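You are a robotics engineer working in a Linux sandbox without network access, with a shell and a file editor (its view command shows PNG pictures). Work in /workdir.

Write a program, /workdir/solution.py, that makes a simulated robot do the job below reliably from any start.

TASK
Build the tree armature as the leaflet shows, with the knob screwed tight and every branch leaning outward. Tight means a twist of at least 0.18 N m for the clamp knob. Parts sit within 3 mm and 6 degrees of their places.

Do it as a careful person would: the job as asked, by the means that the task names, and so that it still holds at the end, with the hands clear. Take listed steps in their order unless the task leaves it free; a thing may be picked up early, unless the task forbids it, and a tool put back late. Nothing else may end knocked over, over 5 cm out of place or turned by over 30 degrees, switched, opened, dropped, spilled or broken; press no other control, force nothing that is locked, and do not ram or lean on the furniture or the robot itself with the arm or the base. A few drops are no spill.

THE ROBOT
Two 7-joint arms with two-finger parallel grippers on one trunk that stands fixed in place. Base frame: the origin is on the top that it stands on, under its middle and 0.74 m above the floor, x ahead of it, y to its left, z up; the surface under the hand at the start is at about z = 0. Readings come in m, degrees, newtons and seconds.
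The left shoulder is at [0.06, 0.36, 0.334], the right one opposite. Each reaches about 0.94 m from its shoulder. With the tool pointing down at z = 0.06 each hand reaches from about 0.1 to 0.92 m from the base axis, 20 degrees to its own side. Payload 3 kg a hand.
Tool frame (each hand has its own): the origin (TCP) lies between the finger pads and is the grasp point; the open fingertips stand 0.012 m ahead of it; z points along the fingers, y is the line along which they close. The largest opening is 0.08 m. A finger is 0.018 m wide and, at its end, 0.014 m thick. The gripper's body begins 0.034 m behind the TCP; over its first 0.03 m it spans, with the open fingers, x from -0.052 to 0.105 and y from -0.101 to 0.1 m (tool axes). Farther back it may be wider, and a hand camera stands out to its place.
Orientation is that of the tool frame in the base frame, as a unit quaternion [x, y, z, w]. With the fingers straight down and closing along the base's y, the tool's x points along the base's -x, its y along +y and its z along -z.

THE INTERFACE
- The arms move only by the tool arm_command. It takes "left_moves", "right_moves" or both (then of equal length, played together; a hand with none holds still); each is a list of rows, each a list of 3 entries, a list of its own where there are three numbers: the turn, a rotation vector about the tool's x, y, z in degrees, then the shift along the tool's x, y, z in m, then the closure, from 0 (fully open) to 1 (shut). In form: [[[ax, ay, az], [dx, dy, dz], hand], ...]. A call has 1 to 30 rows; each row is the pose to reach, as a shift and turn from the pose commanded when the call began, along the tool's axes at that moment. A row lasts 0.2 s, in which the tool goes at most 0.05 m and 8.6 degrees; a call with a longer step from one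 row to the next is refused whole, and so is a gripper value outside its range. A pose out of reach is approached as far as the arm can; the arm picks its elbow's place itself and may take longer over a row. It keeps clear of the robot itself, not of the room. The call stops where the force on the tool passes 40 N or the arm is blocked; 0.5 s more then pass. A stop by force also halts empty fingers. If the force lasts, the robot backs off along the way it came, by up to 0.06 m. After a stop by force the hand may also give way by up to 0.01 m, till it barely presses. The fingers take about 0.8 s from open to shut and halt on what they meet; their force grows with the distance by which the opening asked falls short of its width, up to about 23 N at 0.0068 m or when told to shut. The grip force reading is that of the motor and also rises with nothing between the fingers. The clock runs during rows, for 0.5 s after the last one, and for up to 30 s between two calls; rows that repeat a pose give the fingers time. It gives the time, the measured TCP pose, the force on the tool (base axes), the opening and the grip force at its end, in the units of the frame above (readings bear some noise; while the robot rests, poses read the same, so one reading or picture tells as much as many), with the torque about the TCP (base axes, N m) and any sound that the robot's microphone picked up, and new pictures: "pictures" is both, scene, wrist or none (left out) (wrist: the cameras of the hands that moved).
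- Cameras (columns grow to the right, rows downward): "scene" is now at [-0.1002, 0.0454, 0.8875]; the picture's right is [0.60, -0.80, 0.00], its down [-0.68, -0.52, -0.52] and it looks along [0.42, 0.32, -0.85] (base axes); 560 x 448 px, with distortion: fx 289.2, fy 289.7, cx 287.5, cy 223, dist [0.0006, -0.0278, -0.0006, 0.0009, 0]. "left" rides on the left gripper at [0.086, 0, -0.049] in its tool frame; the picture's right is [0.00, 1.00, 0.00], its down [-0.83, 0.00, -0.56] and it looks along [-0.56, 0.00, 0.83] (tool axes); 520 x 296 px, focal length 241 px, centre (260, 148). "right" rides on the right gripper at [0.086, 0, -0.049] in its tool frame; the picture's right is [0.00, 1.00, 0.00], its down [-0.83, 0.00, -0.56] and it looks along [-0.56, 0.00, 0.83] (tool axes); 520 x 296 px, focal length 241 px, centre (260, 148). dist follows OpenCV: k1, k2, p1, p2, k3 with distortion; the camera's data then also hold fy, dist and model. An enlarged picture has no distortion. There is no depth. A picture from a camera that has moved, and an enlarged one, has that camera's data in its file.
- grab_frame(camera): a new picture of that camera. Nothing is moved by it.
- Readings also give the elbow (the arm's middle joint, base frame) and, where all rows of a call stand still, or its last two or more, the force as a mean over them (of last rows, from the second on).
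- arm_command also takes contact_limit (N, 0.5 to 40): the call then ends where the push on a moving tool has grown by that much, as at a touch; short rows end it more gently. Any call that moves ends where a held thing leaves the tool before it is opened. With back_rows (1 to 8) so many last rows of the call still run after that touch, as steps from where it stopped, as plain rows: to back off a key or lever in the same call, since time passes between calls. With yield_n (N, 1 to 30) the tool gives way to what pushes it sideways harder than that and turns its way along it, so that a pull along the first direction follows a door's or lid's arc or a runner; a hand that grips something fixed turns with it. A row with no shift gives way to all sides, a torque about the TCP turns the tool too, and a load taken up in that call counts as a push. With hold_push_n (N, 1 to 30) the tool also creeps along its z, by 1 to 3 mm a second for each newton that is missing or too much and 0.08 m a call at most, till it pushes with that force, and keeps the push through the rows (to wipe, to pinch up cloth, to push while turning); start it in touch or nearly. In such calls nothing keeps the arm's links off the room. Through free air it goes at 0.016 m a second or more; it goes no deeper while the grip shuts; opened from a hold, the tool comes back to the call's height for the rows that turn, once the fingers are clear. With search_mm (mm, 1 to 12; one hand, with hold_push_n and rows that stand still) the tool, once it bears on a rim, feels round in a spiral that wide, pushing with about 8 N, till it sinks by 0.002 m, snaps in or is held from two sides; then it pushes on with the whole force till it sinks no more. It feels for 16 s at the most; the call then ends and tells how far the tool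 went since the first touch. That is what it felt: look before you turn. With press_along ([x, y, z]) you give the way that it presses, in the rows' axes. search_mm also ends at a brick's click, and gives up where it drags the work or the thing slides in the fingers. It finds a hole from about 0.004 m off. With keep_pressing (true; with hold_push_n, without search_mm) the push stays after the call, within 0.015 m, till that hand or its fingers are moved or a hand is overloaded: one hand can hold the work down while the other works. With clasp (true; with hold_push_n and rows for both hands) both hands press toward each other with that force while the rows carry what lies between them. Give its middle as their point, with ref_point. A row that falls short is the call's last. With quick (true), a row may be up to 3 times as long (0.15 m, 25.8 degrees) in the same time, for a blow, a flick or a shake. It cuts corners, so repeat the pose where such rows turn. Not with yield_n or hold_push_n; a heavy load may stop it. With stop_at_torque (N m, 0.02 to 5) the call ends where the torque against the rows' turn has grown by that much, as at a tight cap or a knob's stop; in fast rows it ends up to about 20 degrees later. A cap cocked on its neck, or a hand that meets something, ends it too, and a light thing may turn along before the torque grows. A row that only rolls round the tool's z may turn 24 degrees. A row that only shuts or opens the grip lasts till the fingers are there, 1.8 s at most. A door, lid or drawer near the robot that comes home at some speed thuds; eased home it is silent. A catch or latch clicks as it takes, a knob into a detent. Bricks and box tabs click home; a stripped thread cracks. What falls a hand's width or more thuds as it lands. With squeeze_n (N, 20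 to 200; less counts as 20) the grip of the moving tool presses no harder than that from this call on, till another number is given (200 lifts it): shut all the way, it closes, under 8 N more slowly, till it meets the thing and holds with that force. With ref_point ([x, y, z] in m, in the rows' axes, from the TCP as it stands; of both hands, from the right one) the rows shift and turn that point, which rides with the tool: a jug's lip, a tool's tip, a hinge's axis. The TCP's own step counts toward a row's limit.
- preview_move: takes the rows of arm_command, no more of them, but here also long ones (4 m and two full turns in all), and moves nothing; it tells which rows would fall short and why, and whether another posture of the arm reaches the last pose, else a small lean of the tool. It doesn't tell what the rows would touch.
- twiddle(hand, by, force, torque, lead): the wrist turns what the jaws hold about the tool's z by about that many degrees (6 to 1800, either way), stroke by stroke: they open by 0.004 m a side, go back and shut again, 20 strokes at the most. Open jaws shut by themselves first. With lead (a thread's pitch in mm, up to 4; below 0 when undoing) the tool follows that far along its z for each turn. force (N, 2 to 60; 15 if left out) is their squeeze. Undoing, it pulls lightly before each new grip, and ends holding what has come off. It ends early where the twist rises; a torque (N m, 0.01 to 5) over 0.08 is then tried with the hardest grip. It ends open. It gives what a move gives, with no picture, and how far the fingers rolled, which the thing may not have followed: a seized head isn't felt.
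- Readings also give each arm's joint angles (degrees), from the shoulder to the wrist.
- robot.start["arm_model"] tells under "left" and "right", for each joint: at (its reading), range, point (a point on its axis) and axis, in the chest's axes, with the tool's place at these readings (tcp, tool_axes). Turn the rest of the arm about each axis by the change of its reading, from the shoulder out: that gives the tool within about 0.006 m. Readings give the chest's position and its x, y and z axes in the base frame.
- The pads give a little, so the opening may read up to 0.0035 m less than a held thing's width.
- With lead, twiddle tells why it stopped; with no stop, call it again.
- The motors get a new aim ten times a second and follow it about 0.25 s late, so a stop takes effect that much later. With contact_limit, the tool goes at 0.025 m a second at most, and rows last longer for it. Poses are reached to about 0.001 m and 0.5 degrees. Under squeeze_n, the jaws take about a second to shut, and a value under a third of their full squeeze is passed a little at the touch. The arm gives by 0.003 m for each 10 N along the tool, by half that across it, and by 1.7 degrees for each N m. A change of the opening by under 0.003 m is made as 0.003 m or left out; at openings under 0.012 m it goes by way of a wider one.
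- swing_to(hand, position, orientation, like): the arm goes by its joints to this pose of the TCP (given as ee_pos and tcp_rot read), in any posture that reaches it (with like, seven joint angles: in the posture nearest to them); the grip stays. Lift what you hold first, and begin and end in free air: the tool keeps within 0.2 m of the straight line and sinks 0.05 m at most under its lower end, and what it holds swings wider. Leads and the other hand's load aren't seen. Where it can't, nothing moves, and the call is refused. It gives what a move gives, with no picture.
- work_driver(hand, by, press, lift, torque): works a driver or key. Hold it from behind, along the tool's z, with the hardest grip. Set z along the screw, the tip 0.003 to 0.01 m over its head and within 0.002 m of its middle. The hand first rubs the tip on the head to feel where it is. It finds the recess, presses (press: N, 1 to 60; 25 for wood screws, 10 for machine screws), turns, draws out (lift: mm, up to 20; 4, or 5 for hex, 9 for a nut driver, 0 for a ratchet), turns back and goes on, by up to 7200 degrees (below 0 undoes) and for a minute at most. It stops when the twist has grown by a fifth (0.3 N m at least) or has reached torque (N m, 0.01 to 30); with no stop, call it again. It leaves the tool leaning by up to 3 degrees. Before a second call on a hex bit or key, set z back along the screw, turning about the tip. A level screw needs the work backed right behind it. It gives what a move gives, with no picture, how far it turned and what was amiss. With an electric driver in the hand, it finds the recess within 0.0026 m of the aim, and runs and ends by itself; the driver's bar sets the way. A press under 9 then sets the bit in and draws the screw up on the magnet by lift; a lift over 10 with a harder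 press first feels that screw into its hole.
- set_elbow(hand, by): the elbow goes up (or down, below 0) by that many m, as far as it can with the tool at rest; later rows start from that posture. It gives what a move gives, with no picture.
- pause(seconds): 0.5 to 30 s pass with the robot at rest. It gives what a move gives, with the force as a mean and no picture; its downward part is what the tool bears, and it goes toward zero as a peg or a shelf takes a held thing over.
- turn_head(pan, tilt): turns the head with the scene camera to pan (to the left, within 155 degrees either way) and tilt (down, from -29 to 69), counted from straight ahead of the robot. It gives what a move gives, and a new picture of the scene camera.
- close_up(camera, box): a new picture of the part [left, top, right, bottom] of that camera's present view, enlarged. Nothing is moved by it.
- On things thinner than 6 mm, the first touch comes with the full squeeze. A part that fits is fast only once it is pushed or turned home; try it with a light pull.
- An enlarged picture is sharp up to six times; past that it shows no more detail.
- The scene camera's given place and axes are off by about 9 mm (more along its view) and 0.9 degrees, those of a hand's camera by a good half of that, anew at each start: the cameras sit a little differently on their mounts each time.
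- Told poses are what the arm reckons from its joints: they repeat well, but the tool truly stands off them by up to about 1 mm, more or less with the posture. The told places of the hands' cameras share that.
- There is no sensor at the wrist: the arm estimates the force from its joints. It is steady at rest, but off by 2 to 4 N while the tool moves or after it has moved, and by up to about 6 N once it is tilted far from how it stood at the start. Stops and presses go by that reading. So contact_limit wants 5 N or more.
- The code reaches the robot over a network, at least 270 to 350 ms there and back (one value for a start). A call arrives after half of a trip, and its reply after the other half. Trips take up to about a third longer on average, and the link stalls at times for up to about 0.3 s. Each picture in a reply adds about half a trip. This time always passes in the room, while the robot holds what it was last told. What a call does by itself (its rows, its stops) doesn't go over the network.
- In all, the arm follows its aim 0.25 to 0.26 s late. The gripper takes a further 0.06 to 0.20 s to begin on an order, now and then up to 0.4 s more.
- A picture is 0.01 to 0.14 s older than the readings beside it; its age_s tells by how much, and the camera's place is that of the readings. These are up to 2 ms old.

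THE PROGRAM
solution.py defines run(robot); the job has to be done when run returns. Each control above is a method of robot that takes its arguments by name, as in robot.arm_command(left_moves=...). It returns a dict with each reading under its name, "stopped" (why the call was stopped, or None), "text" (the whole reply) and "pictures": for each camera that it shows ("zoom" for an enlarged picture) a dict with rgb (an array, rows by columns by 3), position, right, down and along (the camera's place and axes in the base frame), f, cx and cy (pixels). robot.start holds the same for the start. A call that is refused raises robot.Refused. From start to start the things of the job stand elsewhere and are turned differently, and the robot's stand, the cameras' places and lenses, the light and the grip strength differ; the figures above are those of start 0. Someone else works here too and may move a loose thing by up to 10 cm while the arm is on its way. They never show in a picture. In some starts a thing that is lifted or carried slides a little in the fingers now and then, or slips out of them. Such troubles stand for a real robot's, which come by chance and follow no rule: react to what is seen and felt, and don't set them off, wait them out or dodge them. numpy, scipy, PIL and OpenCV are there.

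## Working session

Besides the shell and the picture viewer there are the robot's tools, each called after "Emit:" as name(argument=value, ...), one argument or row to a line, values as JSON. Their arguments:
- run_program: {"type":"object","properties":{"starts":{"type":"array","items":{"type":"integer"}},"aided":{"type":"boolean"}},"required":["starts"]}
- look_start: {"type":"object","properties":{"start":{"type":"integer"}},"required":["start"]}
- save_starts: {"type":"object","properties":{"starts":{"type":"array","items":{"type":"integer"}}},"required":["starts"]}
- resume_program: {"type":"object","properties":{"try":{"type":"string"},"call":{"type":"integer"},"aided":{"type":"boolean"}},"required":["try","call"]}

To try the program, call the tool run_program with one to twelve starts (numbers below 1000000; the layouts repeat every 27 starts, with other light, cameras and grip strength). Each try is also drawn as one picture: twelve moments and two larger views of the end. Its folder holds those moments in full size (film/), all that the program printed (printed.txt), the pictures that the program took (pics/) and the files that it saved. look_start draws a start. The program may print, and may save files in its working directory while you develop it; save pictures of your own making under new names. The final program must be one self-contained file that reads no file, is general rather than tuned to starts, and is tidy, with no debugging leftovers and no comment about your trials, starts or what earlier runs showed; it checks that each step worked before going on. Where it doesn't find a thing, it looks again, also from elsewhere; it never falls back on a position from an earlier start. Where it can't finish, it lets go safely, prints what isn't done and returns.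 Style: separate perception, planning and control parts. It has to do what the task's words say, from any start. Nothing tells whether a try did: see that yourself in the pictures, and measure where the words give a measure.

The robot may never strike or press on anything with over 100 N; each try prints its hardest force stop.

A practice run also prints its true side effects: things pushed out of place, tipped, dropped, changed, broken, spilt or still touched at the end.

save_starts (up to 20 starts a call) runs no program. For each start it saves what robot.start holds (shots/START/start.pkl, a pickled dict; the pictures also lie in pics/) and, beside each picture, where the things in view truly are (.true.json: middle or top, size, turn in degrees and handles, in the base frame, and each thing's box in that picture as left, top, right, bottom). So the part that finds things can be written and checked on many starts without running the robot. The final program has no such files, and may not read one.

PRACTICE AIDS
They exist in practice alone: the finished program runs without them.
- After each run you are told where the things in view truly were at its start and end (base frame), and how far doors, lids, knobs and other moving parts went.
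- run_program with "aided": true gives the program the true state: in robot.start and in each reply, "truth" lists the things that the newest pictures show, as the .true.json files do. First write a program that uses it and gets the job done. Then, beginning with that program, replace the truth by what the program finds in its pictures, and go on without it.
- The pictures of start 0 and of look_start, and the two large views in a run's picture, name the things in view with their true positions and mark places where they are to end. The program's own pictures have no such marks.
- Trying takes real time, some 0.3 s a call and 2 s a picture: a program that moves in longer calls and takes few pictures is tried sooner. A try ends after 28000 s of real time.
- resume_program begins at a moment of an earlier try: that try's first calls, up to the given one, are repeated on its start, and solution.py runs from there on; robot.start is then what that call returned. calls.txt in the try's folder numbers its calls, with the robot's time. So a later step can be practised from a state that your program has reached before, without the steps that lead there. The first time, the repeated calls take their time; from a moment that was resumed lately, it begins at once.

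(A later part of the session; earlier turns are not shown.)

```bash
cd /workdir; cat src/c_perception.py src/c2_scene.py
```

```text
# ---------------------------------------------------------------- perception

ON_TABLE = np.array([1, 1, 0, 0, 0, 1.0])
STANDING_SLACK = np.array([3, 3, 1, 0.1, 0.1, 3])
FALLEN_SLACK = np.array([8, 8, 12, 16, 16, 10.0])
SEATED_SLACK = np.array([0.7, 0.7, 0.8, 1.5, 1.5, 2.5])
POST_SLACK = np.array([0.4, 0.4, 0.4, 1.2, 1.2, 1.2])
HELD_SLACK = np.array([0.5, 0.8, 3, 0.7, 0.8, 2])
PLAY = 2 * SEATED_SLACK
SURE = 0.55
EDGE_NORMALS = circle(2, 16)[:8].astype(np.float32)
MAP_CELL = 3
MAP_X, MAP_Y = np.meshgrid(np.arange(0, 750, MAP_CELL), np.arange(-300, 870, MAP_CELL))


def edge_maps(image):
    """Edge strength from 0 to 1, in one map for each of eight directions of the normal."""
    dx, dy = (cv2.Sobel(image, cv2.CV_32F, i, 1 - i, scale=1 / 8) for i in (1, 0))
    xx, xy, yy = (cv2.GaussianBlur(p.sum(2), (0, 0), 1) for p in (dx * dx, dx * dy, dy * dy))
    angles = np.arange(8, dtype=np.float32)[:, None, None] * np.pi / 4
    across = np.sqrt(np.maximum((xx - yy) * np.cos(angles) + 2 * xy * np.sin(angles), 0))
    return across / (across + 0.04 + 0.3 * np.sqrt(xx + yy))


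def shifted(picture, offset):
    return cv2.warpAffine(picture, np.c_[np.eye(2), offset], picture.shape[1::-1])


def thin_edge_maps(image, grain):
    """Like edge_maps, but only one pixel wide, and with faint edges counting almost in full."""
    gradient = np.stack([cv2.Sobel(image, cv2.CV_32F, i, 1 - i, scale=1 / 8) for i in (1, 0)], -1)
    maps = []
    for normal in EDGE_NORMALS:
        along = normal[::-1] * np.float32((-1, 1))
        slope = sum(shifted(gradient @ normal, step * along) for step in (-1.5, 0, 1.5)) / 3
        slope = np.linalg.norm(slope, axis=2)
        height = np.maximum(slope - grain - 0.7 * np.linalg.norm(gradient @ along, axis=2), 0)
        crest = slope >= np.maximum(shifted(slope, normal), shifted(slope, -normal))
        maps.append(crest * height / (height + 0.03))
    return np.array(maps, np.float32)


def edge_channel(normals):
    return np.round(np.arctan2(normals[..., 1], normals[..., 0]) / np.pi * 8).astype(int) % 8


class Camera:
    """A hand's camera: its pose on the tool, its lens, and the table's colour as it sees it."""

    def __init__(self, picture, tool):
        axes = Rotation.from_matrix(np.c_[picture['right'], picture['down'], picture['along']]).as_matrix()
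        self.mount = inverse(tool) @ frame(1000 * np.array(picture['position']), axes)
        self.f, self.centre = picture['f'], np.array([picture['cx'], picture['cy']])
        self.size = np.array(picture['rgb'].shape[1::-1])
        self.white = None

    def box(self, tool, points):
        """The part of the picture to enlarge so that it shows the points, or all of it."""
        middle, half = self.size / 2, self.size / 2
        if points is not None:
            local = apply(inverse(tool @ self.mount), points)
            pixels = np.clip(local[:, :2] / np.maximum(local[:, 2:], 1) * self.f + self.centre, 0, self.size)
            half = half * np.clip(((np.ptp(pixels, axis=0) + 30) / self.size).max(), 0.3, 1)
            middle = np.clip((pixels.min(0) + pixels.max(0)) / 2, half, self.size - half)
        return [int(round(value)) for value in (*(middle - half), *(middle + half))]


class View:
    """One picture, with the pose of the tool that carried the camera."""

    def __init__(self, picture, camera, tool, opening):
        self.camera, self.tool = camera, tool
        self.f, self.centre = picture['f'], np.array([picture['cx'], picture['cy']]) - 0.5
        self.image = cv2.GaussianBlur(np.log(picture['rgb'].astype(np.float32) + 10), (0, 0), 0.8)
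        self.size = np.array(self.image.shape[1::-1])
        self.fingers = Thing('fingers', Kind(make_fingers(opening)), None, tool)
        self.grain = np.median(np.linalg.norm(np.diff(self.image, axis=1), axis=2))
        self.edges = edge_maps(self.image)

    @property
    def pose(self):
        return self.tool @ self.camera.mount

    def thin_edges(self):
        return thin_edge_maps(self.image, self.grain)

    def project(self, points):
        local = apply(inverse(self.pose), points)
        return local[..., :2] / np.maximum(local[..., 2:], 1) * self.f + self.centre

    def covers(self, pixels, border=3):
        return ((pixels > border) & (pixels < self.size - 1 - border)).all(-1)

    def scale(self, point):
        """Pixels per mm at a point."""
        return self.f / max(apply(inverse(self.pose), point)[2], 30)

    def colour(self, name):
        """Where the picture shows a colour, judged against the table."""
        red, green, blue = np.moveaxis(self.image - self.camera.white, 2, 0)
        warm, yellow = red - green, green - blue
        if name == 'dark':
            around = cv2.morphologyEx(green, cv2.MORPH_CLOSE, np.ones((51, 51)))
            return (green < around - 0.5) & (green < -0.55) & (np.abs(warm) < 0.12) & (yellow < 0.1)
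        return {'green': warm < -0.15,
                'grey': (np.abs(warm) < 0.1) & (np.abs(yellow) < 0.12),
                'yellow': (yellow > 0.42) & (warm > 0),
                'brown': (warm > 0.13) & (yellow > 0.13) & (yellow < 2.2 * warm),
                'wood': (warm > 0.02) & (yellow > 0.09) & (yellow > 1.55 * warm) & (yellow < 0.5)}[name]

    def clear(self, things=(), height=0):
        """Where neither the fingers nor these things hide what lies at a height."""
        mask = np.ones(self.size[::-1], np.uint8)
        for thing in [self.fingers, *things]:
            for solid in thing.shape.solids:
                corners = apply(thing.pose, solid)
                if corners[:, 2].max() > height - 3:
                    pixels = self.project(np.maximum(corners, (-np.inf, -np.inf, height)))
                    hull = cv2.convexHull(np.clip(pixels, -3000, 3000).round().astype(np.int32))
                    cv2.fillConvexPoly(mask, hull, 0)
                    cv2.polylines(mask, [hull], True, 0, 24 if thing is self.fingers else 3)
        return mask

    def sample(self, picture, points):
        """A picture's values at a grid of points in the room."""
        return cv2.remap(picture.astype(np.float32), self.project(points).astype(np.float32), None, cv2.INTER_LINEAR)

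    def weight(self, points, things):
        """How well the view shows a level grid of points: the steeper the better."""
        steep = unit(self.pose[:3, 3] - points)[..., 2] ** 3
        return steep * self.sample(self.clear(things, points[0, 0, 2]), points)


def table_colour(views):
    return np.median(np.vstack([view.image[view.clear() > 0] for view in views]), axis=0)


def in_sight(view, shape, pose, points, others):
    """Which of these points of a shape are in the picture, and not hidden by the fingers or other things."""
    eye, points = view.pose[:3, 3], apply(pose, points)
    seen, sight = view.covers(view.project(points)), apply(pose, shape.middle) - eye
    for thing in [view.fingers, *others]:
        nearest = eye + sight * np.clip((thing.middle - eye) @ sight / (sight @ sight), 0, 1)
        if np.linalg.norm(thing.middle - nearest) < thing.shape.radius + shape.radius:
            back = inverse(thing.pose)
            seen[seen] = ~thing.shape.hides(apply(back, points[seen]), apply(back, eye))
    return seen


def visible_samples(view, shape, pose, others):
    """The shape's edge samples that the view shows: their points and directions."""
    samples = shape.samples[shape.shown_to(apply(inverse(pose), view.pose[:3, 3]))]
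    samples = samples[in_sight(view, shape, pose, samples[:, 4], others)]
    return samples[:, 0], samples[:, 1]


def winding(view, pose, others):
    """How plainly a view shows turns of copper wire where a short branch in this pose has its bare foot."""
    spine = np.outer(np.arange(7, 39, 0.5), Z)
    warmth = view.sample(view.image[..., 0] - view.image[..., 2], apply(pose, spine)[None])[0]
    warmth[~in_sight(view, SHORT_BRANCH.shape, pose, spine, others)] = np.nan
    return np.nansum(np.maximum(warmth[8:-8] - np.maximum(warmth[:-16], warmth[16:]), 0))


def linearise(view, pose, samples, pivot):
    """Pixels and edge normals of samples, and how the pixels move with a nudge of the pivot."""
    points, directions = apply(pose, samples[0]), samples[1] @ pose[:3, :3].T
    pixels = view.project(points)
    normals = unit(view.project(points + 0.1 * directions) - pixels)[:, ::-1] * (1, -1)
    axes, arms = pivot[:3, :3].T, points - pivot[:3, 3]
    moves = [*axes, *(np.radians(np.cross(axis, arms)) for axis in axes)]
    return pixels, normals, np.stack([(view.project(points + 0.01 * m) - pixels) / 0.01 for m in moves], -1)


def nearest_edges(view, pixels, normals, spread, length):
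    """Offset (pixels) and strength of the likeliest edge of that length along each normal."""
    offsets = np.arange(-np.ceil(2.5 * spread) - 2, np.ceil(2.5 * spread) + 2.1, 0.5)
    profile = 0
    for side in np.linspace(-length / 2, length / 2, 5):
        at = (pixels + side * normals[:, ::-1] * (1, -1))[:, None] + offsets[:, None] * normals[:, None]
        profile = profile + cv2.remap(view.image, at.astype(np.float32), None, cv2.INTER_CUBIC,
                                      borderMode=cv2.BORDER_REPLICATE) / 5
    slope, offsets = np.linalg.norm(profile[:, 2:] - profile[:, :-2], axis=2), offsets[2:-2]
    before, here, after = slope[:, :-2], slope[:, 1:-1], slope[:, 2:]
    height = np.maximum(here - view.grain, 0)
    strength = ((here >= before) & (here > after)) * height / (height + 0.04)
    best = np.arange(len(pixels)), (strength * np.exp(-0.5 * (offsets / spread) ** 2)).argmax(1)
    fine = 0.25 * (before - after)[best] / np.minimum((before - 2 * here + after)[best], -1e-9)
    return offsets[best[1]] + np.clip(fine, -0.3, 0.3), strength[best]


def edge_equations(view, pose, samples, pivot, spread):
    """Weighted linear equations for the nudge that lays the samples on the picture's edges."""
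    pixels, normals, motion = linearise(view, pose, samples, pivot)
    scale = view.scale(apply(pose, samples[0].mean(0)))
    spread *= max(1, 0.25 * scale)
    offsets, strength = nearest_edges(view, pixels, normals, spread, max(4, 1.8 * scale))
    weight = strength / (1 + (offsets / spread) ** 2) / np.hypot(spread, 0.2 * scale)
    support = np.clip(4 * strength - 0.4, 0, 1) * (np.abs(offsets) < 0.8 + 0.15 * scale)
    return np.einsum('ni,nij->nj', normals, motion) * weight[:, None], offsets * weight, support


def coarse_search(view, pose, samples, pivot, slack):
    """The nudge, within the slack, that lays the most samples on edges of their direction."""
    every = 1 + len(samples[0]) // 160
    pixels, normals, motion = linearise(view, pose, (samples[0][::every], samples[1][::every]), pivot)
    _, sizes, ways = np.linalg.svd((motion * slack).reshape(-1, 6) / np.sqrt(len(pixels)), full_matrices=False)
    cell = max(1.5, np.prod(5 * np.maximum(sizes[:3], 1)) ** (1 / 3) / 19)
    ticks = [np.arange(-int(2.5 * s / cell), int(2.5 * s / cell) + 1) * cell / max(s, 1e-6) for s in sizes[:3]]
    grid = np.stack(np.meshgrid(*ticks), -1).reshape(-1, 3)
    grid = grid[(grid ** 2).sum(1) < 7.5]
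    steps = grid @ ways[:3] * slack
    moved = (pixels + (steps @ motion.reshape(-1, 6).T).reshape(len(steps), -1, 2)).round().astype(int)
    moved = np.clip(moved, 0, view.size - 1)
    maps = view.edges
    if cell > 2:
        maps = np.array([cv2.GaussianBlur(m, (0, 0), 0.4 * cell) for m in maps])
    scores = maps[edge_channel(normals), moved[..., 1], moved[..., 0]].mean(1) * (1 - 0.015 * (grid ** 2).sum(1))
    return steps[scores.argmax()], cell


class Match:
    """A fitted pose, the share of its edge samples that the picture bears out, and their number."""

    def __init__(self, pose, support=0.0, count=0):
        self.pose, self.support, self.count = pose, support, count


def fit(views, shape, guess, slack, others=(), pivot=None):
    """Fits a shape to pictures. The slack is the guess's likely error in the pivot's axes."""
    pivot = frame(guess[:3, 3]) if pivot is None else pivot
    slack = np.maximum(slack, 1e-3)
    local, total = inverse(pivot) @ guess, np.zeros(6)
    for spread in (None, 2.0, 1.5, 1.2, 1.0, 1.0):
        moved = pivot @ nudge(total)
        if spread in (None, 2.0, 1.2):
            shown = {view: visible_samples(view, shape, moved @ local, others) for view in views}
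            shown = {view: samples for view, samples in shown.items() if len(samples[0]) >= 12}
            if not shown:
                return Match(guess)
        if spread is None:
            best = max(shown, key=lambda view: len(shown[view][0]))
            total, cell = coarse_search(best, guess, shown[best], pivot, slack)
            continue
        equations = [edge_equations(view, moved @ local, samples, frame(moved[:3, 3], pivot[:3, :3]),
                                    max(spread, 0.6 * cell)) for view, samples in shown.items()]
        rows, offsets, support = map(np.concatenate, zip(*equations))
        cell /= 2
        total = total + np.linalg.solve(rows.T @ rows + np.diag(slack ** -2), rows.T @ offsets - total / slack ** 2)
    return Match(pivot @ nudge(total) @ local, support.mean(), len(offsets))


def edge_scores(view, maps, shape, poses):
    """For each of many poses of a shape, the mean of the edge maps along its edges that face the camera."""
    chosen = np.random.default_rng(0).permutation(np.flatnonzero(np.isinf(shape.ranges)))[:120]
    points, directions, *normals, _ = np.moveaxis(shape.samples[chosen], 1, 0)
    local = inverse(view.pose) @ poses
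    turns = local[:, :3, :3].transpose(0, 2, 1)
    points, directions = points @ turns + local[:, None, :3, 3], directions @ turns
    one, other = (np.einsum('psi,psi->ps', points, normal @ turns) < 0 for normal in normals)
    shown = np.where(shape.smooth[chosen], one != other, one | other)
    rays = points[..., :2] / np.maximum(points[..., 2:], 1)
    pixels = np.clip((rays * view.f + view.centre).round(), 0, view.size - 1).astype(int)
    channels = (edge_channel(directions[..., :2] - rays * directions[..., 2:]) + 4) % 8
    return (maps[channels, pixels[..., 1], pixels[..., 0]] * shown).sum(1) / (shown.sum(1) + 1)


def explore(views, shape, guess, others):
    """Searches all round a rough guess for the pose, however it leans, that lies best on the views' edges."""
    random, middle = np.random.default_rng(0), apply(guess, shape.middle)
    masks = [view.clear(others, apply(guess, shape.corners)[:, 2].max() + 10) for view in views]
    steps = np.zeros((1, 6))
    for blur, reaches in ((2.5, (1, 0.6)), (1.8, (0.45, 0.3)), (1.2, (0.2, 0.14)), (0.7, (0.1, 0.06))):
        maps = []
        for view, mask in zip(views, masks):
            spread = max(0.7, blur * view.scale(middle))
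            blurred = np.sqrt([spread * cv2.GaussianBlur(m, (0, 0), spread) for m in view.thin_edges])
            maps.append(np.where(mask, blurred, blurred.mean()))
        for reach in reaches:
< truncated lines 282-402 >
...0, 5), []
    for yaw in yaws:
        pose = turn(Z, yaw) @ rest
        cells = np.round(2 * apply(pose, samples[:, 0])[:, :2] / MAP_CELL + 0.5).astype(int) + margin
        channels = edge_channel(np.cross(samples[:, 1] @ pose[:3, :3].T, Z))
        scores.append(sum(maps[channel, row::2, column::2][:rows, :columns]
                          for channel, (column, row) in zip(channels, cells)) / len(samples))
    worth = np.max(scores, 0) / (1 + np.hypot(MAP_X - near[0], MAP_Y - near[1]) / 1000)
    found = np.dstack([worth, MAP_X, MAP_Y, yaws[np.argmax(scores, 0)]]).reshape(-1, 4)
    return [(score, pose @ rest) for score, pose in peaks(found, 2, 0.1, 12)]


def bar_maps(view, width, others):
    """Where the picture shows two edges side by side, a width apart on the table: a map for each direction."""
    pixels = np.dstack(np.meshgrid(*map(np.arange, view.size)))
    dip = -((pixels - view.centre) @ view.pose[2, :2] + view.f * view.pose[2, 2])
    half = width / 2 * np.maximum(dip, 1)[..., None] / (view.pose[2, 3] - 25)
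    maps = []
    for normal, edges in zip(EDGE_NORMALS, view.thin_edges):
        edges = cv2.GaussianBlur(cv2.dilate(edges, np.ones((3, 3))), (0, 0), 1)
        sides = [cv2.remap(edges, np.float32(pixels + way * half), None, cv2.INTER_LINEAR) for way in (normal, -normal)]
        maps.append(np.sqrt(sides[0] * sides[1]))
    return np.where(view.clear([thing for thing in others if thing.kind not in (BOARD, HOLDER)], 15), maps, 0.2)


def bar_scores(bars, points, directions=None):
    """How plainly the views' bar maps show a bar through each point, in a given direction or in any."""
    total = 0
    for view, maps in bars.items():
        pixels = view.project(points)
        column, row = np.moveaxis(np.clip(pixels.round(), 0, view.size - 1).astype(int), -1, 0)
        if directions is None:
            total = total + maps.max(0)[row, column]
        else:
            total = total + maps[(edge_channel(view.project(points + directions) - pixels) + 4) % 8, row, column]
    return total


def nearness(points, near):
    return 1 / (1 + np.linalg.norm((points - near)[..., :2], axis=-1) / 600)


def pointing(directions):
    """Poses whose z axes have these directions."""
    x = unit(np.cross(directions, (0.01, 0.02, 1)))
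    return frame(0 * directions, np.stack([x, np.cross(directions, x), directions], -1))


def spot_rod(views, kind, near, others):
    """The likeliest poses of a rod, however it leans: from points on bars, by way of their directions."""
    bars = {view: bar_maps(view, 1.15 * kind.grips[0].width, others) for view in views}
    points = np.mgrid[-200:201:4, -200:201:4, 5:120:4].reshape(3, -1).T + near * (1, 1, 0)
    points = points[np.argsort(-bar_scores(bars, points) * nearness(points, near))[:2500]]
    ways = np.vstack([level(circle(2 * np.sqrt(1 - z * z), int(24 - 18 * z)), z) for z in np.linspace(0, 0.98, 6)])
    lines = points[:, None, None] + ways[:, None] * np.linspace(-14, 14, 5)[:, None]
    scores = bar_scores(bars, lines, ways[:, None]).sum(2)
    chosen = scattered(scores.max(1) * nearness(points, near), points, 60, 7)
    anchors = frame(points[chosen]) @ pointing(ways[scores.argmax(1)[chosen]])
    spine = kind.inside
    tangents = unit(np.gradient(spine, axis=0))
    turns = np.array([turn(X, flip) @ turn(Z, roll) for flip in (0, 180) for roll in range(0, 360, 15)])
    poses = (anchors[:, None, None] @ turns[:, None] @ inverse(frame(spine) @ pointing(tangents))).reshape(-1, 4, 4)
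    turns = poses[:, :3, :3].transpose(0, 2, 1)
    spines = spine @ turns + poses[:, None, :3, 3]
    scores = (bar_scores(bars, spines, tangents @ turns) * nearness(spines, near)).mean(1)
    scores[spines[..., 2].min(1) < -2] = 0
    return list(poses[scattered(scores, spines[:, ::4].reshape(len(poses), -1), 5, 30)])


def scattered(scores, places, count, apart):
    """The indices of the best scores whose places lie apart."""
    chosen, left = [], np.argsort(-scores)
    while len(chosen) < count and len(left):
        chosen.append(left[0])
        left = left[np.linalg.norm(places[left] - places[left[0]], axis=1) > apart]
    return chosen


def best_fit(view, kind, guess, slack, others, pivot=None):
    """Fits a loose thing; where its outline hides its turn, every turn is tried."""
    pivot = frame(apply(guess, kind.shape.middle)) if pivot is None else pivot
    if (kind not in RINGS and kind is not SPACER) or lean(guess) > 45:
        return fit([view], kind.shape, guess, slack, others, pivot)
    slack = np.r_[slack[:5], 6]
    matches = [fit([view], kind.shape, guess @ turn(Z, angle), slack, others, pivot) for angle in range(0, 90, 15)]
    return max(matches, key=lambda match: match.support)


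def sightings_of(views, thing, slack, others, most):
    """Fits a thing in the views that show it best, and gives the sightings and their support."""
    def merit(view):
        shown = len(visible_samples(view, thing.shape, thing.pose, others)[0])
        return shown * view.scale(thing.middle) * unit(view.pose[:3, 3] - thing.middle)[2]

    merits = np.array([merit(view) for view in views])
    chosen = [views[i] for i in np.argsort(-merits)[:most] if merits[i] > 0.2 * merits.max()]
    sightings = [(view, thing, best_fit(view, thing.kind, thing.pose, slack, others)) for view in chosen]
    sightings.sort(key=lambda sighting: -sighting[2].support)
    support = np.mean([match.support for _, _, match in sightings[:2]] or 0)
    return [s for s in sightings if s[2].support > 0.4 and distance(s[2].pose, sightings[0][2].pose) < 25], support


class Scene:
    """The things of the job, and where they are believed to be. What is `put_off` is not looked for."""

    def __init__(self):
        self.board, self.holder = Thing('board', BOARD), Thing('holder', HOLDER)
        self.leaflet, self.spacer, self.knob = Thing('leaflet', LEAFLET), Thing('spacer', SPACER), Thing('knob', KNOB)
        self.rings = [Thing(f'{size} ring', kind) for size, kind in zip(('large', 'medium', 'small'), RINGS)]
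        self.lower_hub, self.upper_hub = Thing('four-way hub', FOUR_WAY_HUB), Thing('two-way hub', TWO_WAY_HUB)
        self.post = Thing('post', POST, self.holder, shift(116.3, -8.5, 5))
        slots = [slot @ shift(y=-0.5) @ turn(Z, 90) @ turn(Y, 3) for slot in SLOTS]
        self.long_branches = [Thing('long branch', LONG_BRANCH, self.holder, slot) for slot in slots[:4]]
        self.short_branches = [Thing('short branch', SHORT_BRANCH, self.holder, slot) for slot in slots[4:]]
        self.small_parts = [*self.rings, self.lower_hub, self.upper_hub, self.spacer, self.knob]
        self.branches = self.long_branches + self.short_branches
        self.things = [self.board, self.leaflet, self.holder, *self.small_parts, self.post, *self.branches]
        self.put_off = set()

    def known(self, *without):
        return [thing for thing in self.things if thing.pose is not None and thing not in without]

    def missing(self):
        return [thing for thing in self.things if thing.local is None and thing not in self.put_off]

    def free(self, carrier, seats, part):
        """Those of a carrier's seats that no other part has taken."""
        taken = [thing.local for thing in self.known(part) if thing.carrier is carrier]
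        return [seat for seat in seats if all(distance(seat, other) > 5 for other in taken)]

    def group(self, base):
        """A thing with all that it carries: the members, and their joint shape."""
        members, shape = [thing for thing in self.things if thing.rides_on(base)], Shape()
        for member in members:
            shape.join(member.shape, inverse(base.pose) @ member.pose)
        return members, shape

    def identify(self, views, thing, least, error=3, most=4):
        """Finds a missing thing on the table, apart from the known ones. Gives its sightings, if any."""
        best, best_worth, others = [], 0, self.known(thing)
        free = [(score, pose) for score, pose in spot(views, thing.kind, others, 12)
                if all(other.gap([pose[:3, 3] + 8 * Z])[0] > 6 for other in others)]
        for score, pose in free[:4]:
            if score + 1 > best_worth:
                thing.pose = pose
                sightings, support = sightings_of(views, thing, error * ON_TABLE, self.known(thing), most)
                if support > least and score + support > best_worth:
                    best, best_worth = sightings, score + support
        thing.pose = best[0][2].pose if best else None
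        if best and any(other.carrier is thing for other in self.things):
            self.orient(views, thing)
            best, _ = sightings_of(views, thing, ON_TABLE, self.known(thing), most)
        return best

    def orient(self, views, base):
        """Tells by what a thing carries which way round it stands."""
        members, shape = self.group(base)
        matches = [fit(views, shape, pose, (6, 2, 0, 0, 0, 1), self.known(*members), pose)
                   for pose in (base.pose @ turn(Z, angle) for angle in range(0, 360, base.kind.symmetry))]
        base.pose = max(matches, key=lambda match: match.support).pose

    def doubt(self, views, part, pose):
        """What speaks against a fallen part's pose: its colour, its place, or that it was missed there."""
        others, kind = self.known(part), part.kind
        inside, outline = apply(pose, kind.inside), apply(pose, part.shape.samples[:, 0])
        coloured = np.sort([view.sample(view.colour(kind.colour), inside[None]).mean() for view in views])
        sunken = np.min([other.gap(inside) for other in others if other is not self.post], axis=0) < -1
        floating = min(outline[:, 2].min(), *(other.gap(outline).min() for other in others))
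        strayed = np.linalg.norm((pose - part.missed_at[0])[:2, 3])
        return (0.4 * max(0.7 - coloured[-2:].mean(), 0) + 0.4 * sunken.mean() + max(strayed - 200, 0) / 2000
                + max(floating - 3, -outline[:, 2].min() - 2, 0) / 40 + 0.04 * (kind.settled(pose) is None)
                + 0.08 * min(sum(distance(pose, missed) < 8 for missed in part.missed_at), 2))

    def weigh(self, views, part, guess):
        """The best pose of a fallen part round a guess, after its worth."""
        rated = [(match.support * (match.count > 0.4 * len(part.shape.samples)) - self.doubt(views, part, match.pose),
                  match.pose) for match in free_fits(views, part.kind, guess, self.known(part))]
        return max(rated, key=first)

    def recover(self, views, part, least):
        """Finds a part that has fallen or been moved, however and on whatever it lies."""
        others, kind, near = self.known(part), part.kind, part.missed_at[0][:3, 3]
        guesses = part.likely + part.missed_at
        for rest, ground in itertools.product(kind.rests, (0, 22)):
            guesses += [pose for _, pose in spot_outline(views, kind.shape, raised(rest, ground), near, others)]
        if part in self.small_parts:
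            guesses += [pose @ turn(Z, angle) @ rest
                        for _, pose in spot(views, kind, others, 2) for angle in (0, 45) for rest in kind.rests]
        else:
            guesses += spot_rod(views, kind, near, others)
        rated = sorted((self.weigh(views, part, pose) for pose in guesses), key=first)
        rated += [self.weigh(views, part, pose) for _, pose in rated[-3:]]
        best, pose = max(rated, key=first)
        if best > least:
            part.pose, part.views = pose, list(views)
            part.likely = [pose for worth, pose in sorted(rated, key=first)[-8:] if worth > best - 0.2]

    def reconsider(self, view, part):
        """Weighs the likely poses of a fallen part again, with one more view."""
        part.views.append(view)
        rivals = [pose for pose in part.likely if np.linalg.norm(apply(pose, part.shape.middle) - part.middle) < 30]
        _, part.pose = max((self.weigh(part.views, part, pose) for pose in [part.pose, *rivals]), key=first)

    def calibrate(self, views):
        """Finds all things in views from all round, and corrects the cameras' mounts by them."""
        for camera in {view.camera for view in views}:
            camera.white = table_colour([view for view in views if view.camera is camera])
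        sightings = self.identify(views, self.board, 0.4, error=6, most=8)
        if sightings:
            adjust(sightings, [self.board])
            sightings, _ = sightings_of(views, self.board, 2 * ON_TABLE, [], 8)
        sightings += self.find(views, 0.4)
        sure = [sighting for sighting in sightings if sighting[1] is not self.leaflet]
        if sure:
            adjust(sure, self.known())

    def find(self, views, least):
        """Looks for the missing things, and gives the sightings of those that stand as at first."""
        sightings = []
        for thing in self.missing():
            if not thing.missed_at or thing in (self.board, self.holder):
                sightings += self.identify(views, thing, least)
            elif len(views) > 2:
                self.recover(views, thing, least)
        return sightings

    def shows(self, view, thing):
        return len(visible_samples(view, thing.shape, thing.pose, self.known(thing))[0]) >= 30

    def refit(self, view, thing, slack, pivot=None, whole=False):
        """Corrects a thing's pose from a view, and tells whether the view bears it out."""
        members, shape = self.group(thing) if whole else ([thing], thing.shape)
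        others, best, least = self.known(*members), None, 0
        for widening in (1, 2, 4):
            if thing is thing.root and not whole:
                match = best_fit(view, thing.kind, thing.pose, widening * slack, others, pivot)
            else:
                match = fit([view], shape, thing.pose, widening * slack, others, pivot)
            if match.support > SURE and match.support - 0.08 * widening > least:
                best, least = match.pose, match.support - 0.08 * widening
            if least > 0.65:
                break
        if best is not None:
            thing.pose = best
        return best is not None

    def verify(self, view, thing):
        """Refits a thing with the freedom that its way of standing leaves it.

        The fit of a seated thing begins within the play of its seat, lest errors add up.
        """
        if thing.carrier is None:
            if thing.views:
                self.reconsider(view, thing)
            settled = thing.kind.settled(thing.pose)
            if settled is None:
                return self.refit(view, thing, SEATED_SLACK)
            thing.pose = settled
            return self.refit(view, thing, STANDING_SLACK, whole=thing is self.holder)
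        thing.local = thing.seat @ nudge(np.clip(difference(thing.seat, thing.local), -PLAY, PLAY))
        if thing is self.post:
            return self.refit(view, thing, POST_SLACK, thing.pose @ shift(z=20), whole=True)
        return self.refit(view, thing, SEATED_SLACK)
```

```bash
cd /workdir; cat src/d2_planner.py
```

```text
TILTS = (0, 15, -15, 30, -30, 42, 52)
HOVER = 80
COST_LIMIT = 30
TRAVEL_HEIGHT = 305
TABLE = Thing('table', Kind(Shape()), None, np.eye(4))
HEAD_POLE = np.array([(0, 0, z, 70) for z in range(0, 900, 80)])
HAND_BODY = np.array([*((x, y, -45, 11) for x in (-11, 11) for y in range(-90, 91, 12)),
                      *((0, y, z, 25) for y in range(-78, 79, 26) for z in (-65, -90)),
                      (87, 0, -49, 19), (55, 0, -75, 12), (-38, 0, -48, 15), (-37, 0, -63, 16), (-37, 0, -80, 16),
                      (0, 0, -135, 50), (0, 0, -200, 55), (0, 0, -250, 55)])
FINGER = ((4, 8), (10, 8), (4, 0), (10, 0), (11, -8), (4, -12), (15, -16), (19, -24), (6, -24), (22, -30))


def placed(pose, balls):
    return np.c_[apply(pose, balls[:, :3]), balls[:, 3]]


def hand_balls(tool, opening):
    """Balls (centre and radius) that fill a gripper with its fingers, camera and wrist."""
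    fingers = [(x, side * (opening / 2 + out), z, 4) for side in (1, -1) for out, z in FINGER for x in (-5, 5)]
    return placed(tool, np.vstack([fingers, HAND_BODY]))


def link_balls(kinematics, postures):
    """Balls that fill the upper arm and the forearm, for each posture. The wrist bulges towards the other arm."""
    joints, axes, _ = kinematics.forward(postures)
    shoulder, elbow, wrist = joints[:, 0], joints[:, 3], joints[:, 4]
    upper, fore = (axes[:, i] * ((elbow - end) * axes[:, i]).sum(1)[:, None] for i, end in ((2, shoulder), (4, wrist)))
    inward = -np.sign(kinematics.shoulder[1]) * axes[:, 5]
    balls = [(shoulder + 0.5 * upper, 70), (shoulder + 0.85 * upper, 75),
             (elbow + 55 * axes[:, 3], 68), (elbow - 55 * axes[:, 3], 68),
             *((wrist + share * fore, 70) for share in (0, 0.45, 0.65, 0.85)),
             *((wrist + share * fore + side * inward, 60) for share, side in ((0, 78), (0.15, 70), (0.3, 45)))]
    return np.stack([np.c_[centres, np.full(len(centres), radius)] for centres, radius in balls], 1)


def base_balls(kinematics):
    x, y, z = kinematics.shoulder
    return np.array([(x, y, 50, 95), (x, y, 130, 78), (x, y, 220, 85), (x, y, z, 130)])


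def ball_gaps(balls, others):
    """How far each ball is from the nearest of the other balls."""
    return (np.linalg.norm(balls[:, None, :3] - others[:, :3], axis=2) - others[:, 3]).min(1) - balls[:, 3]


def thing_gaps(balls, things):
    """How far each ball is from the nearest of the things."""
    gaps = np.full(len(balls), np.inf)
    for thing in things:
        near = np.linalg.norm(balls[:, :3] - thing.middle, axis=1) < thing.shape.radius + balls[:, 3] + 30
        if near.any():
            gaps[near] = np.minimum(gaps[near], thing.gap(balls[near, :3]))
    return gaps - balls[:, 3]


def lowest(balls):
    return (balls[..., 2] - balls[..., 3]).min(-1)


def farthest(balls):
    return (balls[..., 0] + balls[..., 3]).max(-1)


def crowding(gap, wanted):
    """The price of a gap that is smaller than wanted. It rises steeply where the oversize balls touch."""
    return np.where(gap > -2, 4 * np.maximum(1 - gap / wanted, 0) ** 2 + 5 * np.maximum(1 - gap, 0) ** 2, np.inf)


def table_grid(xs, ys):
    return level(np.array(list(itertools.product(xs, ys))), 0.0)


def outline_of(points):
    return cv2.convexHull(np.array(points, np.float32)[:, :2].round(1))[:, 0].astype(float)


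def footprint(thing):
    """Points along a thing's outline, just above the table."""
    hull = outline_of(thing.corners)
    sides = [np.linspace(a, b, int(np.linalg.norm(b - a) / 12) + 2) for a, b in zip(hull, np.roll(hull, 1, 0))]
    return level(np.vstack(sides), 8)


def turned(seat, step, span=360):
    return [turn(Z, angle) @ seat for angle in range(0, span, step)]


def rough_grips(rod):
    """Grips from above, anywhere along a rod, also aslant and however it leans. It will turn in them."""
    spine, width = apply(rod.pose, rod.kind.inside), rod.kind.grips[0].width
    grips = []
    for point, way in zip(spine, np.gradient(spine, axis=0)):
        yaw = np.degrees(np.arctan2(way[1], way[0]))
        for side, slant, height in itertools.product((0, 180), (0, 20, -20, 40, -40), (3, 15 - width / 2)):
            pose = inverse(rod.pose) @ pointing_down(*point + height * Z, yaw + side + slant)
            cost = np.linalg.norm(point - rod.middle) / 15 + abs(slant) / 5 + height / 4
            spread = width / 2 + 0.42 * abs(slant)
            grips.append(Grip(pose, width, cost, width + spread + 12, spread))
    return grips


def toppling(part, pose):
    """A pose on the table that is near to a pose, but from which a branch or an upturned knob falls on its side."""
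    if part.kind in (LONG_BRANCH, SHORT_BRANCH) and abs(pose[2, 1]) < 0.4:
        pose = turn(unit(np.cross(pose[:3, 1], Z)), 30) @ pose
    elif part.kind is KNOB and lean(pose) > 135:
        pose = pose @ turn(Y, 80)
    return raised(pose, -apply(pose, part.shape.corners)[:, 2].min())


class Step:
    """A part's way onto its carrier.

    `seats` are its possible final poses in the carrier's frame. It can first touch at
    `entry` above the seat, is sighted from `view` above that and let go at `release`.
    If the seats are `ranked`, the first free one is preferred. If the step is `rough`,
    it doesn't matter how the part is gripped or how it ends.
    """

    def __init__(self, part, carrier, seats, entry, view, release=0, ranked=False, rough=False):
        self.part, self.carrier, self.seats, self.ranked, self.rough = part, carrier, seats, ranked, rough
        self.entry, self.hover, self.release = entry, entry + view, release

    def pose(self, seat, height):
        return self.carrier.pose @ raised(seat, height)

    def sighting(self, seat, grip):
        """The tool pose from which the camera sees the post past the part, or a hub's socket past the post.

        A branch that is held from the side may hang askew, and keeps its distance from the trunk.
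        """
        camera_side, aside = grip.pose[:3, 0], (0, 0, 0)
        if self.carrier.kind is POST and lean(grip.pose) > 120:
            aside = -70 * max(camera_side[2], 0) * unit(camera_side * (1, 1, 0))
        elif self.carrier.kind in (FOUR_WAY_HUB, TWO_WAY_HUB):
            aside = (12, 0, 0) if lean(grip.pose) < 145 else (2, 40, 0) if camera_side[0] < 0 else aside
        return self.pose(seat, self.hover) @ frame(aside) @ grip.pose

    def is_done(self):
        """Whether the part sits in a seat. Its turn counts only where the square fit leaves a choice."""
        errors = (inverse(self.pose(seat, 0)) @ self.part.pose for seat in self.seats)
        return any(np.linalg.norm(error[:3, 3]) < 3 and lean(error) < 6
                   and (self.part.kind.symmetry <= 90 or abs(heading(error)) < 20) for error in errors)

    def landings(self):
        """Where the part may end if it slips over its place: in a seat, or caught on the post's shoulder."""
        seats = self.seats[:4]
        if self.carrier.kind is POST:
            seats += turned(shift(z=141), 15, self.part.kind.symmetry)
        return [self.carrier.pose @ seat for seat in seats]


def trunk_steps(scene):
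    """The leaflet's steps up to the knob, in their order. Each is worked out once the one before it is done."""
    def onto_post(part, height, seats=None):
        release = max(0, 127 - height - part.kind.grips[0].pose[2, 3])
        return Step(part, scene.post, seats or turned(shift(z=height), 90), 153 - height, 50, release)

    yield Step(scene.post, scene.board, turned(shift(z=25), 90), 20, 30)
    for ring, height in zip(scene.rings, (24, 40, 56)):
        yield onto_post(ring, height)
    yield onto_post(scene.lower_hub, 72)
    yield onto_post(scene.spacer, 92)
    crosswise = [seat for seat in turned(shift(z=122), 90) if abs((scene.post.pose @ seat)[1, 0]) > 0.7]
    yield onto_post(scene.upper_hub, 122, crosswise)
    yield Step(scene.knob, scene.post, turned(shift(z=149.4), 30), 3.6, 40)


def branch_steps(branches, hub, radius):
    """The steps that fill a hub's sockets with branches that lean outward, the farthest socket first."""
    sockets = turned(shift(radius, 0, 3), 360 // len(branches))
    sockets.sort(key=lambda seat: -(hub.pose @ seat)[:3, 0] @ (1, 0.4, 0))
    return [Step(branch, hub, sockets, 17, 30, ranked=True) for branch in branches]


class Route:
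    """A hand's way down to a goal: from a lookout at the travelling height by way of a hover."""

    def __init__(self, hand, goal=None, hover=None):
        self.hand, self.goal, self.hover = hand, goal, hover
        self.cost, self.lookout, self.posture, self.grip = np.inf, None, None, None


class Planner:
    """Chooses hands, grips and postures that are within reach and clear of everything."""

    def __init__(self, scene, hands):
        self.scene, self.hands, self.failed = scene, hands, []
        self.fence, self.depth = (-np.inf, np.inf), np.inf
        self.parking, self.surroundings = {}, {hand: HEAD_POLE for hand in hands}
        for hand in hands:
            x, y, _ = hand.kinematics.shoulder
            self.parking[hand] = self.station(hand, pointing_down(x + 290, y + (280 if y > 0 else 30), 340, 180))
        for hand, other in itertools.permutations(hands):
            parked = self.parking[other]
            self.surroundings[hand] = np.vstack([HEAD_POLE, base_balls(other.kinematics), hand_balls(parked.goal, 80),
                                                 link_balls(other.kinematics, parked.posture)[0]])

    def fence_in(self):
        """Notes the room that the job's things take up. Beside it stand others, behind the leaflet is a wall."""
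        corners = np.vstack([thing.corners for thing in self.scene.known()])
        self.fence = corners[:, 1].min() - 40, corners[:, 1].max() + 40
        self.depth = corners[:, 0].max() + (110 if self.scene.leaflet.pose is None else 15)

    def overstep(self, hand, postures, margin=0):
        """How far an arm or its load is too low or too far out for travelling, in each posture."""
        body = hand_balls(np.eye(4), 80)
        if hand.load:
            corners = apply(hand.load.local, hand.load.shape.corners)
            body = np.vstack([body, np.c_[corners, np.zeros(len(corners))]])
        tools = hand.kinematics.forward(postures)[2]
        balls = np.hstack([[placed(tool, body) for tool in tools], link_balls(hand.kinematics, postures)])
        return np.maximum(np.maximum(TRAVEL_HEIGHT - 25 - lowest(balls), farthest(balls) - self.depth) + margin, 0)

    def can_swing(self, hand, *postures):
        """Whether an arm stays up and in on its way from each of these postures to the next."""
        overstep = self.overstep(hand, np.vstack([np.linspace(a, b, 20) for a, b in zip(postures, postures[1:])]))
        return overstep.max() < overstep[-1] + 5

    def stepping_stones(self, hand, end):
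        """Postures that lead to another, each with the arm drawn in and up as far as need be; none if unsafe."""
        stones = []
        for posture in np.linspace(hand.posture, end, 7)[:-1]:
            postures = np.linspace(posture, np.r_[posture[0], -20, posture[2], 105, posture[4:]], 20)
            stones.append(postures[self.overstep(hand, postures, 40).argmin()])
        return stones if self.can_swing(hand, *stones, end) else []

    def aloof(self, position):
        """The position moved out to a distance from the shoulders that leaves the arms room."""
        for hand in self.hands:
            outward = (position - hand.kinematics.shoulder) * (1, 1, 0)
            position = position + unit(outward) * max(0, 320 - np.linalg.norm(outward))
        return position

    def lookout(self, hand, pose, posture, hang):
        """The pose from which a hand travels: high up, with the wrist turned away from its limits."""
        arm, hang = hand.kinematics, max(hang, pose[2, 3] - lowest(hand_balls(pose, 80)))
        position = self.aloof(np.r_[pose[:2, 3], max(pose[2, 3], TRAVEL_HEIGHT + hang)])
        easing = np.clip(posture[6], arm.low[6] + 60, arm.high[6] - 60) - posture[6]
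        return frame(position) @ turn(Z, easing * arm.roll_axis(pose)[2]) @ frame(rotation=pose[:3, :3])

    def stance(self, hand, pose, opening, things, before=None):
        """The cost of a tool pose, and the best posture for it that is akin to the one before."""
        arm, robot, balls = hand.kinematics, self.surroundings[hand], hand_balls(pose, opening)
        cost = 2.5 * crowding(ball_gaps(balls, np.vstack([robot, base_balls(arm)])).min(), 30)
        cost += crowding(thing_gaps(balls, things).min(), 10) + crowding(self.depth - farthest(balls), 20)
        if np.isinf(cost) or lowest(balls) < 1 or not len(postures := arm.postures(pose)):
            return np.inf, None
        across = balls[balls[:, 2] < 150, 1]
        cost += (np.abs(across - np.clip(across, *self.fence)).max(initial=0) / 40) ** 2
        strain = arm.strain(postures) + (0 if before is None else (((postures - before) / 150) ** 2).sum(1))
        order = strain.argsort()[:30]
        links = link_balls(arm, postures[order]).reshape(-1, 4)
        gaps = np.min([ball_gaps(links, robot), thing_gaps(links, things), self.depth - farthest(links[:, None])], 0)
        strain = strain[order] + crowding(gaps.reshape(len(order), -1).min(1), 40)
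        return cost + strain.min() / 2, postures[order[strain.argmin()]]

    def route(self, hand, goal, hover, opening, part=None, load=np.zeros((0, 3))):
        """Rates the way to a tool pose, with a load's points in the tool's frame, and picks the first posture."""
        route, things = Route(hand, goal, hover), self.scene.known(part)
        total = sum(COST_LIMIT for failed in self.failed if failed.hand is hand
                    and np.abs(difference(failed.goal, goal)).max() < 10)

        def way():
            yield from (goal, hover)
            hang = hover[2, 3] - apply(hover, load)[:, 2].min(initial=hover[2, 3])
            route.lookout = self.lookout(hand, hover, route.posture, hang)
            yield from (between(hover, route.lookout, 0.5), route.lookout)

        for pose in way():
            cost, route.posture = self.stance(hand, pose, opening, things, route.posture)
            total += cost
            if np.isinf(total):
                return route
        balls = np.vstack([hand_balls(np.eye(4), opening), np.c_[load, np.zeros(len(load))]])
        swept = [placed(pose, balls) for pose in between(hover, route.lookout, np.linspace(0, 1, 14))]
        route.cost = float(total + crowding(thing_gaps(np.vstack(swept), things).min(), 8))
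        return route

    def station(self, hand, pose):
        return self.route(hand, pose, pose, 80, hand.load)

    def reluctance(self, hand):
        """The price of using a hand that is parked or loaded."""
        return 2 * hand.is_near(self.parking[hand].goal) + 8 * (hand.load is not None)

    def overlooking(self, point, yaw):
        """The best route to a pose from which a camera looks down on a point from one side."""
        pose = pointing_down(*point[:2], TRAVEL_HEIGHT + 15, yaw) @ shift(x=50) @ turn(Y, 15)
        pose[:3, 3] = self.aloof(np.minimum(pose[:3, 3], (520, np.inf, np.inf)))
        routes = [self.station(hand, pose) for hand in self.hands]
        return min(routes, key=lambda route: route.cost + self.reluctance(route.hand))

    def placing(self, hand, grip, step):
        """The best free seat for a part that is held by this grip, and the route to it."""
        part, opening = step.part, opening_for(grip.width)
        best, load = (None, Route(hand)), apply(inverse(grip.pose), part.shape.samples[::5, 0])
        for rank, seat in enumerate(self.scene.free(step.carrier, step.seats, part)):
            goal, above = (step.pose(seat, height) @ grip.pose for height in (step.release, step.hover))
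            route = self.route(hand, goal, step.sighting(seat, grip), opening, part, load)
            route.cost += 5 * (step.ranked and rank > 0)
            if route.cost < best[1].cost:
                route.cost += self.brushing(goal, above, opening, part)
            if route.cost < best[1].cost:
                best = seat, route
        return best

    def brushing(self, goal, hover, opening, *without):
        """The price of what a hand comes close to on its straight way from a hover to a goal."""
        balls, things = hand_balls(goal, opening), self.scene.known(*without)
        if lowest(balls) < 1 or thing_gaps(balls, things).min() < -1:
            return np.inf
        rise = np.r_[hover[:3, 3] - goal[:3, 3], 0]
        swept = np.vstack([balls + share * rise for share in np.linspace(0, 1, 11)])
        return crowding(thing_gaps(swept, things).min(), 3) / 2

    def picking(self, part, onward=None, tilts=TILTS, least=COST_LIMIT, rough=False):
        """The best route to a grip on a part, or None; `onward` rates what a hand then has to do."""
        grips = rough_grips(part) if rough and part.kind is not KNOB else part.kind.grips
        grips = [grip.variant(tilt, narrow) for grip in grips for tilt in tilts for narrow in (False, True)]
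        best = None
        for grip in sorted(grips, key=lambda grip: grip.cost):
            goal = part.pose @ grip.pose
            hover = frame(HOVER * unit(Z - goal[2, 1] * goal[:3, 1])) @ goal
            if grip.cost > least or lean(goal) < 115:
                continue
            price = grip.cost + 10 * goal[2, 1] ** 2 + self.brushing(goal, hover, grip.opening)
            for hand in self.hands if price < least else ():
                route = self.route(hand, goal, hover, grip.opening, part)
                route.grip = grip
                cost = price + route.cost + 1.5 * (not hand.is_near(hover))
                if cost < least and onward:
                    cost += onward(hand, grip)
                if cost < least:
                    best, least = route, cost
        return best

    def delivering(self, step):
        """The best seat for a step's part as it is held now, and the route to it."""
        hand = step.part.carrier
        return self.placing(hand, Grip(inverse(step.part.local), hand.load_width), step)

    def carrying(self, step):
        """Rates a hand and a grip by how well they bring a step's part to its seat."""
        return lambda hand, grip: self.placing(hand, grip, step)[1].cost

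    def dragging(self):
        """How to drag the board to where both arms reach it well: its lane, its shift and the
        parts in the way. None if there is nothing to be gained."""
        board, (left, right) = self.scene.board, (hand.kinematics.shoulder for hand in self.hands)
        outlines = {thing: footprint(thing) for thing in self.scene.known(board) if not thing.carrier}
        shifts = table_grid(range(-260, 261, 10), range(-260, 261, 10))
        cramped = 400 - np.linalg.norm((board.pose[:3, 3] + shifts - left)[:, :2], axis=1)
        stretched = np.linalg.norm((board.pose[:3, 3] + shifts - right)[:, :2], axis=1) - 730
        costs = (np.maximum([cramped, stretched], 0) ** 2).sum(0) / 30 ** 2 + (shifts ** 2).sum(1) / 180 ** 2
        best, least = None, costs[len(costs) // 2] - 2
        for cost, offset in sorted(zip(costs, shifts), key=first):
            if cost > least:
                break
            swept = Shape().prism(outline_of([*board.corners, *(board.corners + offset)]), 0, 20, edges=())
            lane, in_the_way = Thing('lane', Kind(swept), None, np.eye(4)), []
            for thing, points in outlines.items():
                if lane.gap(points).min() < min(12, board.gap(points).min() - 0.5):
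                    in_the_way.append(thing)
                    cost += 1.3 if thing.kind.grips else np.inf
                else:
                    cost += (max(25 - board.gap(points - offset).min(), 0) / 18) ** 2
            if cost < least:
                best, least = (lane, offset, in_the_way), cost
        return best

    def pushing(self, hand, grip, offset):
        """Rates a grip for dragging the board. Along the pads, the socket would slide."""
        board = self.scene.board
        goal = frame(offset) @ board.pose @ grip.pose
        sliding = (unit(offset) @ goal[:3, 0]) ** 2
        return self.route(hand, goal, raised(goal, HOVER), grip.opening, board).cost + 3 * sliding

    def setting_down(self, part, *keep_clear, rough=False):
        """The step that puts a part on a free place among the job's things; if rough, to topple there."""
        spots = table_grid(range(160, 521, 20), range(0, 721, 20))
        room = np.min([thing.gap(spots + 8 * Z) for thing in [*self.scene.known(part), *keep_clear]], axis=0)
        room = np.minimum(room - part.shape.radius, 60)
        for hand in self.hands:
            room = np.minimum(room, np.linalg.norm((spots - hand.kinematics.shoulder)[:, :2], axis=1) / 3 - 50)
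        pose = part.likely[0] if part.carrier in self.hands else part.pose
        rest = toppling(part, pose) if rough else part.kind.resting(pose)
        rest = shift(*-apply(rest, part.shape.middle)[:2]) @ rest
        worth, seats = room - np.linalg.norm(spots - part.middle, axis=1) / (90 if rough else 30), []
        for _ in range(4):
            best = spots[worth.argmax()]
            if room[worth.argmax()] > 10:
                seats += [frame(best) @ seat for seat in turned(rest, 90 if lean(rest) < 45 else 45)]
            worth[np.linalg.norm(spots - best, axis=1) < 120] = -np.inf
        return Step(part, TABLE, seats, 0, HOVER, release=8, rough=rough)

    def relaying(self, part, onward):
        """The step that lays a part down anew, such that it can then be gripped for its way onward."""
        anywhere = self.setting_down(part)
        for least in (18, COST_LIMIT) if self.picking(part, self.carrying(anywhere)) else ():
            for seat in anywhere.seats:
                step, pose, part.pose = Step(part, TABLE, [seat], 0, HOVER, release=8), part.pose, seat
                handy = self.picking(part, onward, least=least)
                part.pose = pose
                if handy and self.picking(part, self.carrying(step)):
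                    return step
        return None

    def shelving(self, branch):
        """The step that stands a fallen branch in the holder again, where it can be gripped from above."""
        def room(seat):
            return min(other.gap(apply(holder.pose @ seat, branch.kind.inside)).min() for other in others)

        holder, others = self.scene.holder, self.scene.known(branch, self.scene.holder)
        slots = self.scene.free(holder, SLOTS, branch)
        seats = [slot @ turn(Z, angle) for slot in slots[:1] + slots[1:][-1:] for angle in range(0, 360, 90)]
        step = Step(branch, holder, [seat for seat in seats if room(seat) > 20], 17, 30)
        return step if self.picking(branch, self.carrying(step)) or self.relaying(branch, self.carrying(step)) else None

    def freeing(self, rod):
        """The step that takes a rod out of an awkward place, by any grip."""
        step = self.setting_down(rod, rough=True)
        return step if self.picking(rod, self.carrying(step), rough=True) else None

    def tipping(self, knob):
        """The step that lays an upturned knob on its side. The hand can't turn it right over in one go."""
        step = self.setting_down(knob, rough=True)
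        step.seats = [seat @ turn(Z, roll) for seat in step.seats for roll in range(0, 360, 60)]
        return step if self.picking(knob, self.carrying(step)) or self.relaying(knob, self.carrying(step)) else None

    def clearing(self, part):
        """The step that moves the nearest loose neighbour of a part to a free place."""
        loose = [thing for thing in self.scene.small_parts if thing.carrier is None and thing is not part]
        for thing in sorted(loose, key=lambda thing: distance(thing.pose, part.pose)):
            if distance(thing.pose, part.pose) < 200:
                step = self.setting_down(thing, part)
                if self.picking(thing, self.carrying(step)):
                    return step
        return None
```

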